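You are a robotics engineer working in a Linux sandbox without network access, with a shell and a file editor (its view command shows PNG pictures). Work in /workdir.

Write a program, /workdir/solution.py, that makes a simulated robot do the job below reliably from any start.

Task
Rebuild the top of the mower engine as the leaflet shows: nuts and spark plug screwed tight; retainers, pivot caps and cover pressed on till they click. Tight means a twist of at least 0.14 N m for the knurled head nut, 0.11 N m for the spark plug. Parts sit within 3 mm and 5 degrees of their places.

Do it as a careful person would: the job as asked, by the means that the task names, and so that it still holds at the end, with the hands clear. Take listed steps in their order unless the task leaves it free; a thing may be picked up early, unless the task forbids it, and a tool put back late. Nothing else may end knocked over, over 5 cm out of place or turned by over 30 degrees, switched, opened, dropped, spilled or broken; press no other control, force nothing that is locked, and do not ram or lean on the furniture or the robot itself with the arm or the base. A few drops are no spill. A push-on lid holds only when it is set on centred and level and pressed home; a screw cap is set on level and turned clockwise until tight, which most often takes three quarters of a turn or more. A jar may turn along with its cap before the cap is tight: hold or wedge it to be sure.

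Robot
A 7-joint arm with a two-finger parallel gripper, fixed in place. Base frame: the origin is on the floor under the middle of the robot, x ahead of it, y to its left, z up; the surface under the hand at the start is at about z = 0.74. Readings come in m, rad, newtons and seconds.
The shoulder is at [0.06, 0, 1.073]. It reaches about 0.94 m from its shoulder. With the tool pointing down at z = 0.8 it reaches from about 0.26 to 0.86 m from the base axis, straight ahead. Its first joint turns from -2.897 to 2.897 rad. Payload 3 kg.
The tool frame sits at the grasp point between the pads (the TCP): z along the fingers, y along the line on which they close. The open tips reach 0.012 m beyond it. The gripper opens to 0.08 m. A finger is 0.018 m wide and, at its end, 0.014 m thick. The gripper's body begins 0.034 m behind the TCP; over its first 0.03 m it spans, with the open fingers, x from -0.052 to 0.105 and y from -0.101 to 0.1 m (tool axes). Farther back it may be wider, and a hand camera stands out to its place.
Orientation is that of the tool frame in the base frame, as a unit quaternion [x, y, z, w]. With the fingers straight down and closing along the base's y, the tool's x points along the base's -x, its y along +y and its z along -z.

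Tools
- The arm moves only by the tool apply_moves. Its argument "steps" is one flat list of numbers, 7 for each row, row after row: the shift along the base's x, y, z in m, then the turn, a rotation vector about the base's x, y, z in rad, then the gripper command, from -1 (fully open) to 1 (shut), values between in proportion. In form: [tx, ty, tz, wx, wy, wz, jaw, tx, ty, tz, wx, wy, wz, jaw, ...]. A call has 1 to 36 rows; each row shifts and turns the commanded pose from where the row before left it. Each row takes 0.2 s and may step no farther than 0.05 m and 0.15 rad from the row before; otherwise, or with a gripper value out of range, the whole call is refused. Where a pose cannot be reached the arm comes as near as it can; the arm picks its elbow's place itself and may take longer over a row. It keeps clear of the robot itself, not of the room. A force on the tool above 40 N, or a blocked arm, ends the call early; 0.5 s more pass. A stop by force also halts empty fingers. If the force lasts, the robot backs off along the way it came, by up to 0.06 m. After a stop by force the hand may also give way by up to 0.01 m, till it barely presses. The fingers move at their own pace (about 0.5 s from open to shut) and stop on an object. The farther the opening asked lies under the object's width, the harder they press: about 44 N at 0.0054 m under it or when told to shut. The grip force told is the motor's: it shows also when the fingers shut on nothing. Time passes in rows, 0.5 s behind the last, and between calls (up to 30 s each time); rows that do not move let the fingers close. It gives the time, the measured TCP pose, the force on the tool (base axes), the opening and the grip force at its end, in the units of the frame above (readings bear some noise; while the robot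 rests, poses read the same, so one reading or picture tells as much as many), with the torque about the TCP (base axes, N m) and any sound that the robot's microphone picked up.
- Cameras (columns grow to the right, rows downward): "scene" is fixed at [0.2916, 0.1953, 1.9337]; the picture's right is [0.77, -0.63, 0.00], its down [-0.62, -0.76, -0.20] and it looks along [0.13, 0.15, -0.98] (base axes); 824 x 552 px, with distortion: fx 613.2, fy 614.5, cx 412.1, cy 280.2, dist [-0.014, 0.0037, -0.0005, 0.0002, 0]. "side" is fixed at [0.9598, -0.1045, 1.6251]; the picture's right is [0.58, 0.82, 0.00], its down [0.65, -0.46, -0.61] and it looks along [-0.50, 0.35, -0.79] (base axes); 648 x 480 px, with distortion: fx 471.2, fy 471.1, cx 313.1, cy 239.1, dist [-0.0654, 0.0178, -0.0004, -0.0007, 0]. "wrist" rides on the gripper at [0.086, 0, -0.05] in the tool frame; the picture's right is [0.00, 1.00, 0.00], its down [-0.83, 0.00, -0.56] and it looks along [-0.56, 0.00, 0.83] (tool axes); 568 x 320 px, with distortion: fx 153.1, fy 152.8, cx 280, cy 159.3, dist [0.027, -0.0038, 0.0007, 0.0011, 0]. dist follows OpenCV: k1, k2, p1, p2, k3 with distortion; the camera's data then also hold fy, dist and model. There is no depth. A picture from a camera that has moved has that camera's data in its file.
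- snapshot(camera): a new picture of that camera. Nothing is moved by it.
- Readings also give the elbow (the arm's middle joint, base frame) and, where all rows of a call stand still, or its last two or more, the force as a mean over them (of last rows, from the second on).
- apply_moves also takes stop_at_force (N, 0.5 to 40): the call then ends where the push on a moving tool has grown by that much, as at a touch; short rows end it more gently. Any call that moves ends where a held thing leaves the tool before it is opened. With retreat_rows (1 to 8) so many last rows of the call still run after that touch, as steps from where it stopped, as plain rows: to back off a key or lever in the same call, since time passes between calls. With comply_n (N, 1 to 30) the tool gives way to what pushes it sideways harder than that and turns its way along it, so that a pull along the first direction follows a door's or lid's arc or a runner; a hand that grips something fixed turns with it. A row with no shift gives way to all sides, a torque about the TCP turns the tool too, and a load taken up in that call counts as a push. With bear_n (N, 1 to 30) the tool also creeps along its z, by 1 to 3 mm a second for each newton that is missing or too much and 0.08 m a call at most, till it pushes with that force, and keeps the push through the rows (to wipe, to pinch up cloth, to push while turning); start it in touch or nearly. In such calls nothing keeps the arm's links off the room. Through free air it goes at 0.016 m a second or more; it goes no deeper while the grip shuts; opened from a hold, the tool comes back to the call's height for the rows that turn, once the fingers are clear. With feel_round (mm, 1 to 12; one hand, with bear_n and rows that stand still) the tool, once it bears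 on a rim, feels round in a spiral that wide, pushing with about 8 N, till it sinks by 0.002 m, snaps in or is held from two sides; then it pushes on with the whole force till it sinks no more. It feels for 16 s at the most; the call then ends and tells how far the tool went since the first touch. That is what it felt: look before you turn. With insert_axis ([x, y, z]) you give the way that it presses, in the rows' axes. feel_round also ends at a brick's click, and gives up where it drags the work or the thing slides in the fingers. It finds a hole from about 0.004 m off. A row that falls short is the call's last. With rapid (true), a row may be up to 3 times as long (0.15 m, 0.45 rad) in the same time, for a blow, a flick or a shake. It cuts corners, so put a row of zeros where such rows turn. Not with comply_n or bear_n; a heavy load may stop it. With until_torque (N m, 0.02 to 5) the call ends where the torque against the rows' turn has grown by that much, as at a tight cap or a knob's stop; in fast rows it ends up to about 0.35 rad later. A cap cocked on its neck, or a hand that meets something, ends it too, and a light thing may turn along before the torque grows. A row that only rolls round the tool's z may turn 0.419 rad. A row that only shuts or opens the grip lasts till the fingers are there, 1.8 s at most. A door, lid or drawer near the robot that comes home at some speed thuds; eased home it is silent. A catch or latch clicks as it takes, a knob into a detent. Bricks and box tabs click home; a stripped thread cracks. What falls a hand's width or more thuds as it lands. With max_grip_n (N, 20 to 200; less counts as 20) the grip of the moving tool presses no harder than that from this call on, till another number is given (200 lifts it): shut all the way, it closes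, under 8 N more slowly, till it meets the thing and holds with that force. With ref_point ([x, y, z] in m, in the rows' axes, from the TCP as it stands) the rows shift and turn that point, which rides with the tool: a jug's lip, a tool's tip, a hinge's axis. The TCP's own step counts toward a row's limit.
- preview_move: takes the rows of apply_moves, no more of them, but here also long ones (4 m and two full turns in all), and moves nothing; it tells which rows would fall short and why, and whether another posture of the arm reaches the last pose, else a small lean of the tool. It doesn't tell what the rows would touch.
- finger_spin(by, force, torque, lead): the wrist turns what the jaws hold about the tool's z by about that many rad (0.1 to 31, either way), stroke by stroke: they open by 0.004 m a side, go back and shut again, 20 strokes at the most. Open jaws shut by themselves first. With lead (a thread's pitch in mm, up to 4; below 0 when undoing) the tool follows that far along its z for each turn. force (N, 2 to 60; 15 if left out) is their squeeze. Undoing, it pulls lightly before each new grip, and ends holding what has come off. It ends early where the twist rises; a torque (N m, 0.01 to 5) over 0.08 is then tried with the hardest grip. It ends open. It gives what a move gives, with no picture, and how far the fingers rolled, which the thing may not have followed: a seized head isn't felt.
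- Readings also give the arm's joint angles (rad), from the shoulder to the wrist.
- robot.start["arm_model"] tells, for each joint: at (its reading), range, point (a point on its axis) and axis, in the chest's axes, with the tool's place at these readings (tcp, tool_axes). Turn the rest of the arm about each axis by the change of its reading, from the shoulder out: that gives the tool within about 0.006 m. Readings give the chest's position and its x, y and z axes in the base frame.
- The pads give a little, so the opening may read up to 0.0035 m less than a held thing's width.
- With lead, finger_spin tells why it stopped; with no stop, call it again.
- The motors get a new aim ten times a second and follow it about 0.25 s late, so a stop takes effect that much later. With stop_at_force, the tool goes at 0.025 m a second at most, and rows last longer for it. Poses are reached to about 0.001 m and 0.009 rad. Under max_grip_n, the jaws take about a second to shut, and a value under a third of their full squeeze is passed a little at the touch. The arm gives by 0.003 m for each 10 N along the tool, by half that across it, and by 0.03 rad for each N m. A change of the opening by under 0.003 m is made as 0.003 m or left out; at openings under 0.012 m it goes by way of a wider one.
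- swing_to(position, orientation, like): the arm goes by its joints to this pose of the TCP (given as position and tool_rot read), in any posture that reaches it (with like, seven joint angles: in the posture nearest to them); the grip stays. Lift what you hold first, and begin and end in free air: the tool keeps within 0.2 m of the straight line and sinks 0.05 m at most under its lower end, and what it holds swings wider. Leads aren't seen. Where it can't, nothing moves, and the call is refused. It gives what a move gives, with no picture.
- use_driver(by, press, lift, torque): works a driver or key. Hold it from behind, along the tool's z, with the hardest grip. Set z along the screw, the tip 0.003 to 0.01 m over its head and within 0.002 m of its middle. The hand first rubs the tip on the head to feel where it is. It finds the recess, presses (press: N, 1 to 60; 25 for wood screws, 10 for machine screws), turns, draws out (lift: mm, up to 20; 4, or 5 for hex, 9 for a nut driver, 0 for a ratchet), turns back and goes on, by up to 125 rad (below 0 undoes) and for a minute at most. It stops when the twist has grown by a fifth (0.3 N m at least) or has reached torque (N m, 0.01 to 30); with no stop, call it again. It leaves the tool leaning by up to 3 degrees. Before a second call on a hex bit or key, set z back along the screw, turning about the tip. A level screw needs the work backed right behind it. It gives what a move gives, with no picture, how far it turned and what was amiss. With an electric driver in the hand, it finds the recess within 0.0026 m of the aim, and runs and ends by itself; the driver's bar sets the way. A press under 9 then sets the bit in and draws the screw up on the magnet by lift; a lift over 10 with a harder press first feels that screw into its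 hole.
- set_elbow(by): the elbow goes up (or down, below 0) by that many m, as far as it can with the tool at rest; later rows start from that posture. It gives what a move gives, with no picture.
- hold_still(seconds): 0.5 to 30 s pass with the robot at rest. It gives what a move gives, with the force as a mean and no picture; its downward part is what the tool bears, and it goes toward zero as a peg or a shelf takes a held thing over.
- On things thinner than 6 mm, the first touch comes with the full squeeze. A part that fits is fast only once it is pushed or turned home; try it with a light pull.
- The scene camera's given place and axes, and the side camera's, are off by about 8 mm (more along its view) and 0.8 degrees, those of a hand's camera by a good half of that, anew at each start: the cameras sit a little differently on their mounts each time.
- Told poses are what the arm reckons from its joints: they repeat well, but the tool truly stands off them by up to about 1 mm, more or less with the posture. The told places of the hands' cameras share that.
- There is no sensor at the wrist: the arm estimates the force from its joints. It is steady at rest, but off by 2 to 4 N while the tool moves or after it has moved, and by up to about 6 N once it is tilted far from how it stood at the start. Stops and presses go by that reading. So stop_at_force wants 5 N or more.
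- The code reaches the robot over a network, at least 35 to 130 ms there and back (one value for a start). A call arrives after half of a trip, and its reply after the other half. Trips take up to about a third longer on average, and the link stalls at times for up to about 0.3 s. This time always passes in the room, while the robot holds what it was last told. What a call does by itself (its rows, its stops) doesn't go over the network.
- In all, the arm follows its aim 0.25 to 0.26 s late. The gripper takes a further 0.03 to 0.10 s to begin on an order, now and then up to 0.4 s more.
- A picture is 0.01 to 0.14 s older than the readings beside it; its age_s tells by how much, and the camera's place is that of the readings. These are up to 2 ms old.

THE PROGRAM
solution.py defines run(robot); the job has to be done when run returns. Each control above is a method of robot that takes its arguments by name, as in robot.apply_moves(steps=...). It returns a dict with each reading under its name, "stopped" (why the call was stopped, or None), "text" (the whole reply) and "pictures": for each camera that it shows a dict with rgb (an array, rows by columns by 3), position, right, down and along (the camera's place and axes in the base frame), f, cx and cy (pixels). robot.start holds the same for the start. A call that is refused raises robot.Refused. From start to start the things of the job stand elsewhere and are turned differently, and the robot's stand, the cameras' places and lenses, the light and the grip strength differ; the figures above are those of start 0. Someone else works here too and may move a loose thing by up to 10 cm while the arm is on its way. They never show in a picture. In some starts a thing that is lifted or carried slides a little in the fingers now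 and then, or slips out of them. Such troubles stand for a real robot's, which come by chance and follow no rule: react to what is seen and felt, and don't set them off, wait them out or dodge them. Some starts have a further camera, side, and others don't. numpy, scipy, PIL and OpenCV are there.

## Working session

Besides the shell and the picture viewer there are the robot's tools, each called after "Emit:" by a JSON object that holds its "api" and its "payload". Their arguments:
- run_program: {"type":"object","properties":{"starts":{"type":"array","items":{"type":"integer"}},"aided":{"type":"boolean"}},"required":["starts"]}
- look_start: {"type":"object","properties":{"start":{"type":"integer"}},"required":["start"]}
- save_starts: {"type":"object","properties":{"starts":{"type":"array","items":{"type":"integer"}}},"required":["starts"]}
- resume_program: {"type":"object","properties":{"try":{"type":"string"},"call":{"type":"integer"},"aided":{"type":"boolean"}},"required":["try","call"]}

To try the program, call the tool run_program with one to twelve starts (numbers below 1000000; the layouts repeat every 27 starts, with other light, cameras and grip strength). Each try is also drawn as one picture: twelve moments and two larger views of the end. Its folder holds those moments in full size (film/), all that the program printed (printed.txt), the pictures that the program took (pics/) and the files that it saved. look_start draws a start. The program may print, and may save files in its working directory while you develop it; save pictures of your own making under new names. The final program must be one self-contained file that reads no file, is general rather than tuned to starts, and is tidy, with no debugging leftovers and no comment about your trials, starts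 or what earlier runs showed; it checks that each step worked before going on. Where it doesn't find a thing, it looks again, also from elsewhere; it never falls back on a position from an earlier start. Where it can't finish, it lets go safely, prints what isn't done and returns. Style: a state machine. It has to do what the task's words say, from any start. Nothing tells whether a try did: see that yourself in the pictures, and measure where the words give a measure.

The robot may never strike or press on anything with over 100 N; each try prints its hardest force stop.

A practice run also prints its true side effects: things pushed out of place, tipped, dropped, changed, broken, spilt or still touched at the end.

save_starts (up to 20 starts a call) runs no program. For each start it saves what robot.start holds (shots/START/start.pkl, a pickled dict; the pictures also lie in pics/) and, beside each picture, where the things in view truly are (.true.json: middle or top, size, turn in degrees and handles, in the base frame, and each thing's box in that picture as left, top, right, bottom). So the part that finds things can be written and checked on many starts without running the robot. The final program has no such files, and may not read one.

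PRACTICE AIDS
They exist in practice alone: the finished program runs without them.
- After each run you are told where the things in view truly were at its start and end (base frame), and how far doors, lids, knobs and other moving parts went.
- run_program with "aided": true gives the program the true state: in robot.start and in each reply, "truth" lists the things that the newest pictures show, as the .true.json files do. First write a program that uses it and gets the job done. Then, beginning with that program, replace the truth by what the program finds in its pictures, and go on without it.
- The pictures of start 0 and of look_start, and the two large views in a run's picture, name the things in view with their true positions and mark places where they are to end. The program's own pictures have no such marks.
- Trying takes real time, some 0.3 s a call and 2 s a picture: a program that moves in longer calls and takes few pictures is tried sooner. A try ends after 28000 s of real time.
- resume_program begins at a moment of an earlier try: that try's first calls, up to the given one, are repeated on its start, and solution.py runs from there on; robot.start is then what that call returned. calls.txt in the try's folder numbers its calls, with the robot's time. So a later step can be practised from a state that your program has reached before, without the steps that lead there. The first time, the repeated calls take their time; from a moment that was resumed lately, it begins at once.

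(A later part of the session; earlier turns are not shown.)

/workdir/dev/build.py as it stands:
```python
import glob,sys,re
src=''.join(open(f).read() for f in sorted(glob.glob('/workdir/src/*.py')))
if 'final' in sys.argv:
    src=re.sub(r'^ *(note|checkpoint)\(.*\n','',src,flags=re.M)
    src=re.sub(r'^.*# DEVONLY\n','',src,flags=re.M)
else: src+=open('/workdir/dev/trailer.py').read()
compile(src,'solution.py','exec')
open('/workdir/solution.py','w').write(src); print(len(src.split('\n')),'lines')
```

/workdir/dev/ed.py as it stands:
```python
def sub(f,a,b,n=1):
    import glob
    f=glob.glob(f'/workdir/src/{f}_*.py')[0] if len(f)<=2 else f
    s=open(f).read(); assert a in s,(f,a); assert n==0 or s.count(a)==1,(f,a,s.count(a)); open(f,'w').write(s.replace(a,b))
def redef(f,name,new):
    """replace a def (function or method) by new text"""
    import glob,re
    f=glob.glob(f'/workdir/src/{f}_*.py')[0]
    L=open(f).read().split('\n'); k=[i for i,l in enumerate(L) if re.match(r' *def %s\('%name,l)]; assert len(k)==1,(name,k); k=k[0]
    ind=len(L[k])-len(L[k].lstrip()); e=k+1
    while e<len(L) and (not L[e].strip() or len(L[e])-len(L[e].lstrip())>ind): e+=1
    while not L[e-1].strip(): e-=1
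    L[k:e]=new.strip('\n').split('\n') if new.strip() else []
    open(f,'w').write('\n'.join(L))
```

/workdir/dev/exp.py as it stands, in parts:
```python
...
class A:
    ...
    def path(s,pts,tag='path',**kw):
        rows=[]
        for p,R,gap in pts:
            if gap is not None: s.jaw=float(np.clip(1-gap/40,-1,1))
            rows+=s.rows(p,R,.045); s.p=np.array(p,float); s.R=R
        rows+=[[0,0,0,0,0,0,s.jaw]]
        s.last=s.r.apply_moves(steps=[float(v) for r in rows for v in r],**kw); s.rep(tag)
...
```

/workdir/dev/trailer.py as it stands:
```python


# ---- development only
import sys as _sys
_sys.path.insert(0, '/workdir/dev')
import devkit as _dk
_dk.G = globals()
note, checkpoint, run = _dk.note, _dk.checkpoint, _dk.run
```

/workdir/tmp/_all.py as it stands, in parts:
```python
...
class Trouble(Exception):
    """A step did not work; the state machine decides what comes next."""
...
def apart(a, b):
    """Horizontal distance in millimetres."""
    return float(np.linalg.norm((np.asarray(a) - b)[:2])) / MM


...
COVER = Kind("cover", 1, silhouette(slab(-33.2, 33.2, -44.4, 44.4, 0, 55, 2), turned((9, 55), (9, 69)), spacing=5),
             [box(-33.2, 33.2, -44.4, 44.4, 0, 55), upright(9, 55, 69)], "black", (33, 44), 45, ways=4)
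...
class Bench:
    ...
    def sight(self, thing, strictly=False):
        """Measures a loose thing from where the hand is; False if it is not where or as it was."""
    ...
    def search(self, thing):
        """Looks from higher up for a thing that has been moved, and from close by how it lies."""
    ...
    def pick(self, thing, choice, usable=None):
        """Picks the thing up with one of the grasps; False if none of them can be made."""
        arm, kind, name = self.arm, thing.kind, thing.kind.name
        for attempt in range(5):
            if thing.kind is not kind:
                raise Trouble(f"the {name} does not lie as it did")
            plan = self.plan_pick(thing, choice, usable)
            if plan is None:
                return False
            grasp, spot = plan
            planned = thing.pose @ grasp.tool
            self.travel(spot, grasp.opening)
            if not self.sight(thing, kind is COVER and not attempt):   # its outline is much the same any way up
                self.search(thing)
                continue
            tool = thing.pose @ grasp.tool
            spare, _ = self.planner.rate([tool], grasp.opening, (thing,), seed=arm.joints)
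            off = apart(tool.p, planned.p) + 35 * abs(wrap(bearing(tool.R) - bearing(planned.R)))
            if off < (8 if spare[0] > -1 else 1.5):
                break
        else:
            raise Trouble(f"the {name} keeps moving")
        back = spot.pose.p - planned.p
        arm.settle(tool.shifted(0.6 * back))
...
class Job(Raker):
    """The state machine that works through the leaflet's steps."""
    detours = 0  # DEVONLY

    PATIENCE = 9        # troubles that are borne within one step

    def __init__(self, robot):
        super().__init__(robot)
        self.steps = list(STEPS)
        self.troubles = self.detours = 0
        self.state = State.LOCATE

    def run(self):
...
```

```bash
cd /workdir; rm tmp/resume.txt; cut -c1-190 runs/066_start109/notes.txt | head -70; ls runs/065_start109; grep -n "spring\|retainer" runs/065_start109/notes.txt | grep -i "inspect\|TROUBLE" | cut -c1-170
```

```text
[1247 v-1 t2294] == SURVEY rocker cpu=0.01 wall=0.01
[1284 v8 t2358] drift planned=(-0.18,0.02,-0.00,2.3,-0.00,0.22,-3.1) got=(0.11,0.03,-0.29,2.3,0.03,0.22,-3.2)
[1309 v15 t2397] kept rocker at=(-144.2,-73.3,-160.0)
[1309 v15 t2397] slow cpu=7.1 effort=7
[1317 v17 t2422] form cover tilt=0.00 match=1.00 seen=0.91
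[1317 v17 t2422] form cover tilt=90.0 match=0.51 seen=0.82
[1317 v17 t2422] form cover tilt=90.0 match=0.47 seen=0.94
[1317 v17 t2422] form cover tilt=180.0 match=0.57 seen=0.89
[1317 v17 t2422] form cover tilt=159.5 match=0.34 seen=0.92
[1317 v17 t2422] form cover tilt=151.7 match=0.39 seen=0.92
[1317 v17 t2422] examine cover rating=1.06 at=(540.8,-99.2,-160.0)
[1317 v17 t2422] == PREPARE rocker cpu=15.4 wall=50.5
[1317 v17 t2422] == FETCH rocker cpu=15.4 wall=50.5
[1317 v17 t2422] relocate rocker at=(-144.2,-73.3,-160.0)
[1321 v18 t2435] sight rocker match=0.39 seen=1.00 share=0.67 moved=7.9
[1333 v21 t2460] form rocker tilt=0.00 match=0.38 seen=1.00
[1333 v21 t2460] form rocker tilt=90.0 match=0.81 seen=1.00
[1333 v21 t2460] form rocker tilt=180.0 match=0.37 seen=1.00
[1333 v21 t2460] examine rocker rating=0.81 at=(-139.2,-75.7,-160.0)
[1333 v21 t2460] search rocker moved=9.4 at=(-139.2,-75.7,-160.0) tilt=0.00
[1333 v21 t2460] TROUBLE the rocker does not lie as it did 
[1333 v21 t2460] == RECOVER rocker cpu=18.8 wall=63.2
[1334 v21 t2465] == SURVEY rocker cpu=18.8 wall=64.1
[1362 v28 t2511] kept cover at=(540.8,-99.2,-160.0)
[1362 v28 t2511] kept rocker at=(-139.2,-75.7,-160.0)
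[1362 v28 t2511] == PREPARE rocker cpu=23.8 wall=81.5
[1362 v28 t2511] == FETCH rocker cpu=23.8 wall=81.5
[1366 v29 t2524] sight rocker match=0.50 seen=1.00 share=0.21 moved=1.87
[1376 v32 t2544] form rocker tilt=0.00 match=0.53 seen=1.00
[1376 v32 t2544] form rocker tilt=90.0 match=0.81 seen=1.00
[1376 v32 t2544] form rocker tilt=180.0 match=0.37 seen=1.00
[1376 v32 t2544] examine rocker rating=0.81 at=(-139.1,-76.0,-160.0)
[1376 v32 t2544] search rocker moved=0.33 at=(-139.1,-76.0,-160.0) tilt=0.00
[1380 v33 t2554] sight rocker match=0.47 seen=1.00 share=0.23 moved=0.69
[1390 v36 t2574] form rocker tilt=0.00 match=0.50 seen=1.00
[1390 v36 t2574] form rocker tilt=90.0 match=0.76 seen=1.00
[1390 v36 t2574] form rocker tilt=180.0 match=0.31 seen=1.00
[1390 v36 t2574] examine rocker rating=0.76 at=(-139.1,-75.7,-160.0)
[1390 v36 t2574] search rocker moved=0.31 at=(-139.1,-75.7,-160.0) tilt=0.00
[1394 v37 t2585] sight rocker match=0.76 seen=1.00 share=0.22 moved=1.10
[1401 v37 t2595] grip rocker gap=65.3 force=29.9 miss=(-0.30,0.00,-0.00) cost=0
[1403 v37 t2599] !! {'stopped': 'stopped in row 7: the held thing left the tool; the commanded pose is now the measured one', 'stopped in row 7': 'the held thing left the tool; the commanded
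[1403 v37 t2599] TROUBLE the arm was stopped on its way 
[1403 v37 t2599] == RECOVER rocker cpu=30.9 wall=111.1
[1415 v40 t2623] form rocker tilt=0.00 match=0.57 seen=1.00
[1415 v40 t2623] form rocker tilt=90.0 match=0.39 seen=1.00
[1415 v40 t2623] form rocker tilt=180.0 match=0.97 seen=1.00
[1415 v40 t2623] examine rocker rating=0.97 at=(-154.0,-105.4,-160.0)
[1415 v40 t2623] search rocker moved=20.5 at=(-154.0,-105.4,-160.0) tilt=0.00
[1415 v40 t2623] == PREPARE rocker cpu=34.0 wall=120.0
[1415 v40 t2623] == FETCH rocker cpu=34.0 wall=120.0
[1416 v40 t2627] drift planned=(1.01,0.52,0.00,2.2,-1.01,0.90,-0.58) got=(1.34,0.54,-0.34,2.2,-0.84,0.77,-0.68)
[1417 v41 t2627] sight rocker match=0.76 seen=1.00 share=0.39 moved=0.28
[1421 v41 t2634] grip rocker gap=65.5 force=30.2 miss=(0.05,-0.00,0.31) cost=0
[1424 v41 t2642] over ok=1 far=22.0
[1426 v41 t2646] arrived off=0.02
[1428 v41 t2650] !! {'stopped': 'stopped in row 8: the held thing left the tool; the commanded pose is now the measured one', 'heard': 'thud', 'stopped in row 8': 'the held thing left the to
[1428 v41 t2650] TROUBLE the arm was stopped on its way 
[1428 v41 t2650] == RECOVER rocker cpu=34.4 wall=129.8
[1434 v42 t2663] TROUBLE the rocker is not where it was 
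[1434 v42 t2663] == RECOVER rocker cpu=35.0 wall=133.4
[1435 v42 t2665] !! {'out of reach, approached as far as the arm can': 'row 6 (row 6: the arm is stretched; short by 0.004 m and 0.0 rad)'}
[1435 v42 t2665] == SURVEY rocker cpu=35.0 wall=133.9
[1464 v49 t2714] kept cover at=(540.8,-99.2,-160.0)
[1464 v49 t2714] == PREPARE rocker cpu=40.3 wall=151.9
[1464 v49 t2714] == FETCH rocker cpu=40.3 wall=151.9
[1464 v49 t2714] relocate rocker at=(-398.5,109.7,-160.0)
[1468 v50 t2726] sight rocker match=0.95 seen=1.00 share=0.76 moved=1.41
[1476 v51 t2751] sight rocker match=0.81 seen=1.00 share=0.75 moved=0.40
[1483 v51 t2761] grip rocker gap=15.0 force=29.9 miss=(0.09,-0.00,-0.35) cost=27.7
calls.txt
ck
film
film.png
notes.txt
pics
printed.txt
solution.py
trace.txt
views.pkl
247:[877 v54 t1594] inspect spring None 0 match=0.80 seen=1.00 at=(-1.25,-0.03,0.00) turn=0.00 share=0.80
262:[899 v57 t1636] inspect spring None 0 match=0.76 seen=1.00 at=(1.25,0.03,0.00) turn=0.00 share=0.84
279:[923 v60 t1679] inspect retainer None 0 match=0.72 seen=1.00 at=(-0.86,-0.11,0.00) turn=0.00 share=0.83
296:[949 v63 t1728] inspect retainer None 0 match=0.72 seen=1.00 at=(-0.56,0.35,0.00) turn=0.00 share=0.63
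```

View /workdir/runs/066_start109/film.png

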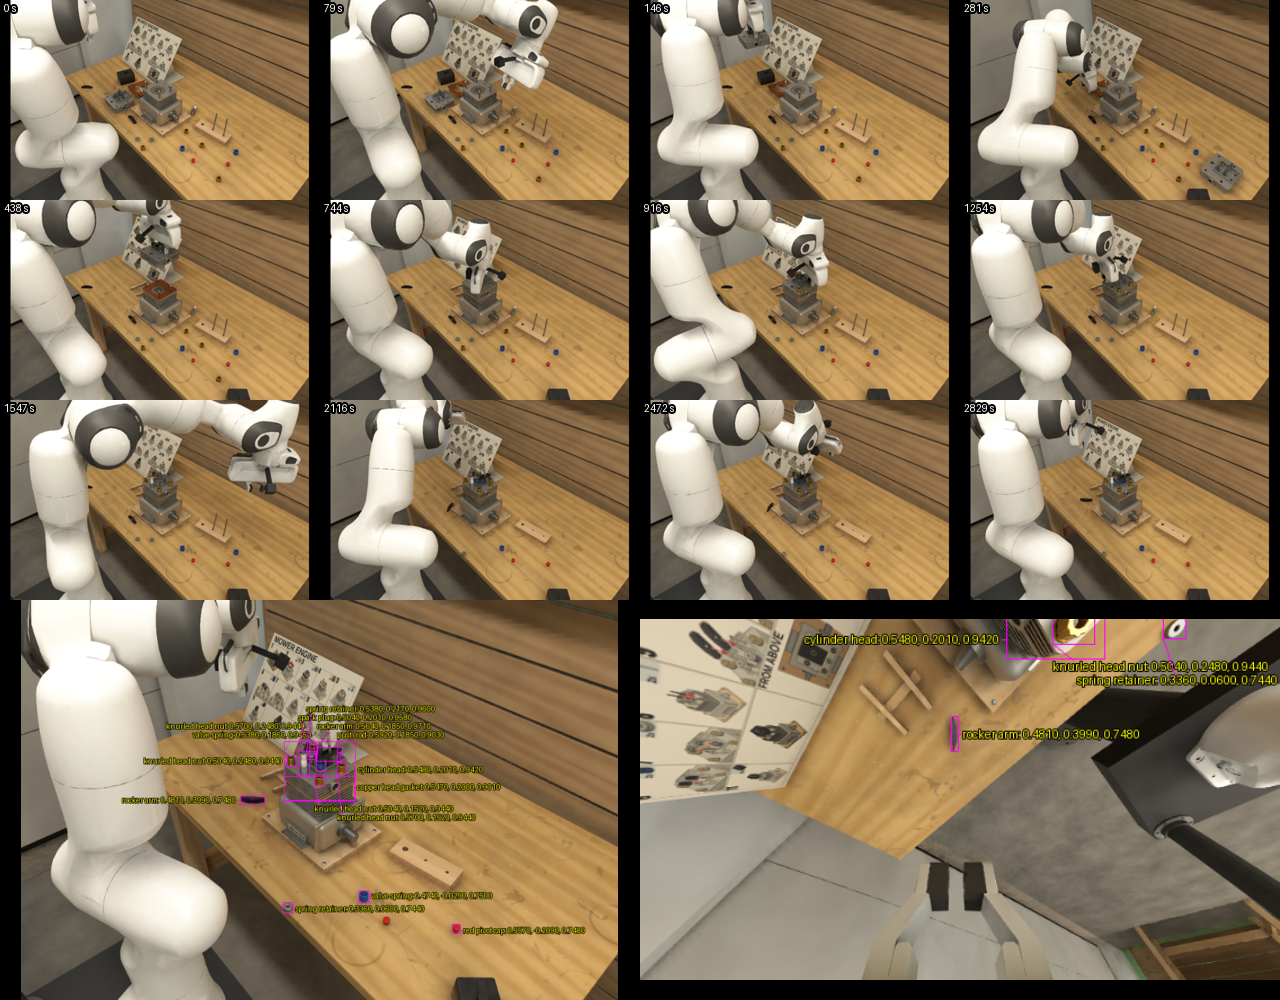

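```bash
cd /workdir && cut -c1-210 runs/066_start109/notes.txt | tail -n +71; grep -n -i "force" runs/066_start109/calls.txt | head -5; cat src/g_arm.py | sed -n 1,137p
```

```text
[1484 v51 t2763] carry lift=0 far=213.8 got=0
[1484 v51 t2763] carry lift=45 far=213.8 got=0
[1489 v51 t2788] over ok=1 far=161.8
[1491 v51 t2795] arrived off=0.12
[1499 v51 t2809] == FETCH rocker cpu=50.1 wall=189.3
[1500 v51 t2811] drift planned=(0.93,0.63,0.00,1.91,0.00,0.61,-1.57) got=(0.61,0.66,0.32,1.90,-0.32,0.64,-1.36)
[1501 v52 t2811] sight rocker match=0.81 seen=1.00 share=0.77 moved=0.53
[1505 v52 t2817] grip rocker gap=15.5 force=30.4 miss=(0.22,-0.00,-0.30) cost=0.00
[1506 v52 t2819] == MOUNT rocker cpu=50.3 wall=192.8
[1506 v52 t2819] carry lift=0 far=121.2 got=132
[1507 v52 t2822] !! {'stopped': 'stopped in row 11: the held thing left the tool; the commanded pose is now the measured one', 'stopped in row 11': 'the held thing left the tool; the commanded pose is now the m
[1507 v52 t2822] TROUBLE the arm was stopped on its way 
[1507 v52 t2822] == FINISH rocker cpu=50.4 wall=193.9
# ------------------------------------------------------------------------------------------------
# Moving
# ------------------------------------------------------------------------------------------------

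def between(a, b, step, angle):
    """Evenly spaced poses from a (left out) to b, at most step (mm) and angle apart."""
    shift, twist = b.p - a.p, rotvec(b.R @ a.R.T)
    count = int(np.ceil(max(np.linalg.norm(shift) / (step * MM), np.linalg.norm(twist) / angle, 1e-6)))
    return [Pose(a.p + shift * k / count, turn(twist, k / count) @ a.R) for k in range(1, count + 1)]


class Arm:
    """The robot's controls in terms of poses and millimetres, and its latest readings."""

    SHUT = 0.0

    def __init__(self, robot):
        self.robot = robot
        self.chain = Chain(robot.start)
        self.mount = np.zeros(6)
        self.read(robot.start)
        self.aim, self.aim_known = self.pose, False
        self.opening = min(self.gap, 80.0) if robot.start["grip_force"] < 3 else self.SHUT
        self.eye = self.pose.inverse() @ View(robot.snapshot(camera="wrist")["pictures"]["wrist"]).told

    def read(self, reply):
        self.reply, self.chain.effort = reply, 0
        self.pose = Pose(reply["position"], Rotation.from_quat(reply["tool_rot"]).as_matrix())
        self.joints = np.array(reply["joint angles"])
        self.gap = reply["finger_gap"] / MM
        self.force = np.array(reply.get("mean force", reply["ft_force"]))
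        self.twist = reply["wrist_torque"][2]
        self.stopped = reply["stopped"] or any("out of reach" in name for name in reply)
        self.stalled = "torque grew" in str(self.stopped)
        self.dropped = "left the tool" in str(self.stopped)
        self.snapped = any(word in str(reply.get("heard", "")) for word in ("snap", "click"))

    def send(self, stops, **options):
        """Runs one row for each (pose, opening); False if the robot stopped short."""
        for first in range(0, len(stops), 36):
            steps = []
            for pose, opening in stops[first:first + 36]:
                steps += [*(pose.p - self.aim.p), *rotvec(pose.R @ self.aim.R.T), 1 - opening / 40]
                self.aim, self.opening = pose, opening
            try:
                self.read(self.robot.apply_moves(steps=[float(v) for v in steps], **options))
            except self.robot.Refused as refusal:
                self.aim, self.aim_known = self.pose, False
                raise Trouble(f"a move was refused ({refusal})") from refusal
            if self.stopped or "bear_n" in options:
                self.aim, self.aim_known = self.pose, False
            if self.stopped:
                return False
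        return True

    def follow(self, poses, step=40.0, **options):
        """Goes along straight lines through the poses; False if the robot stopped short."""
        rows = [self.aim]
        for pose in poses:
            rows += between(rows[-1], pose, step, 0.14) + [pose]
        return self.send([(pose, self.opening) for pose in rows[1:] + rows[-1:]], **options)

    def glide(self, *poses, step=40.0):
        """Goes through free air."""
        if not self.follow(poses, step):
            raise Trouble("the arm was stopped on its way")
        self.learn()

    def learn(self):
        """Learns from the readings of a free tool where the commanded pose stands."""
        shift, twist = self.pose.p - self.aim.p, rotvec(self.pose.R @ self.aim.R.T)
        if np.linalg.norm(shift) > 20 * MM:
            self.aim = self.pose
            raise Trouble("the arm fell short of its goal")
        gain = 0.4 if self.aim_known and np.linalg.norm(shift) < 2 * MM else 1.0
        self.aim = Pose(self.aim.p + gain * shift, turn(twist, gain) @ self.aim.R)
        self.aim_known = True

    def settle(self, pose, step=40.0):
        """Glides to the pose and corrects what is left."""
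        for _ in range(3):
            self.glide(pose, step=step)
            if (np.linalg.norm(self.pose.p - pose.p) < 0.55 * MM
                    and np.linalg.norm(rotvec(self.pose.R @ pose.R.T)) < 0.009):
                break

    def touch(self, pose, newtons=6.0, careful=100.0):
        """Goes toward the pose, most slowly for the last stretch (mm); True if it met something."""
        left = self.aim.p - pose.p
        near = pose.shifted(left * min(1, careful * MM / (np.linalg.norm(left) + 1e-9)))
        rows = between(self.aim, near, 5, 0.1) + between(near, pose, 2.4, 0.1) + [pose] * 2
        return not self.send([(row, self.opening) for row in rows], stop_at_force=newtons)

    def press(self, newtons, rows=10, **options):
        """Bears on the work along the fingers; True if it was heard to click home."""
        self.send([(self.aim, self.opening)] * rows, bear_n=newtons, **options)
        return self.snapped

    def rolls(self, start, angle, opening):
        """Rows that turn an upright tool about its own axis and let it come to rest."""
        count = int(abs(angle) / 0.4) + 1
        return [(start.spun(angle * min(k, count) / count), opening) for k in range(1, count + 2)]

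    def centred(self, pose):
        """The pose, shifted toward where the fixed thing between the jaws has drawn the tool."""
        across = self.pose.R[:, 1] * [1, 1, 0]
        return pose.shifted(across * (across @ (self.pose.p - pose.p)) / 2)

    def swing(self, pose, joints):
        """Goes to the pose by the joints; False if the robot finds no way."""
        try:
            self.read(self.robot.swing_to(
                position=pose.p.tolist(), orientation=Rotation.from_matrix(pose.R).as_quat().tolist(),
                like=joints.tolist()))
        except self.robot.Refused:
            return False
        self.aim, self.aim_known = self.pose, False
        if self.stopped:
            raise Trouble("a swing was stopped")
        return True

    def grip(self, opening, **options):
        self.send([(self.aim, float(np.clip(opening, 0, 80)))], **options)

    def look(self):
        picture = self.robot.snapshot(camera="wrist")["pictures"]["wrist"]
        return View(picture, self.mount, self.pose, self.gap)

    def overview(self):
        return View(self.robot.snapshot(camera="scene")["pictures"]["scene"])

    def viewpoint(self, target, yaw, pitch, distance):
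        """The tool pose that has the target in the middle of the picture, distance (mm) away."""
        R = pointing(yaw, pitch)
        return Pose(target - R @ self.eye(0, 0, distance), R)
```

```bash
cd /workdir && cat > tmp/e14.py <<'EOF'
import sys; sys.path.insert(0,'/workdir/dev')
from ed import *
sub('g','''            raise Trouble("the arm was stopped on its way")''','''            raise Trouble("the load slipped out of the fingers" if self.dropped else "the arm was stopped on its way")''')
sub('k','PATIENCE = 9        #','PATIENCE = 16       #')
sub('i','''        arm, kind, name = self.arm, thing.kind, thing.kind.name
        for attempt''','''        arm, kind, name, confirmed = self.arm, thing.kind, thing.kind.name, False
        for attempt''')
sub('i','''            if not self.sight(thing, kind is COVER and not attempt):   # its outline is much the same any way up
                self.search(thing)
                continue
''','''            strictly = kind is COVER and not attempt    # its outline is much the same any way up
            if not self.sight(thing, strictly) and not confirmed:
                was = thing.pose
                self.search(thing)
                confirmed = attempt > 0 and apart(was.p, thing.pose.p) < 2
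                continue
''')
EOF
python tmp/e14.py; python dev/build.py; ls tmp/resume.txt tmp/hook.py
```

```text
2983 lines
ls: cannot access 'tmp/resume.txt': No such file or directory
ls: cannot access 'tmp/hook.py': No such file or directory
```

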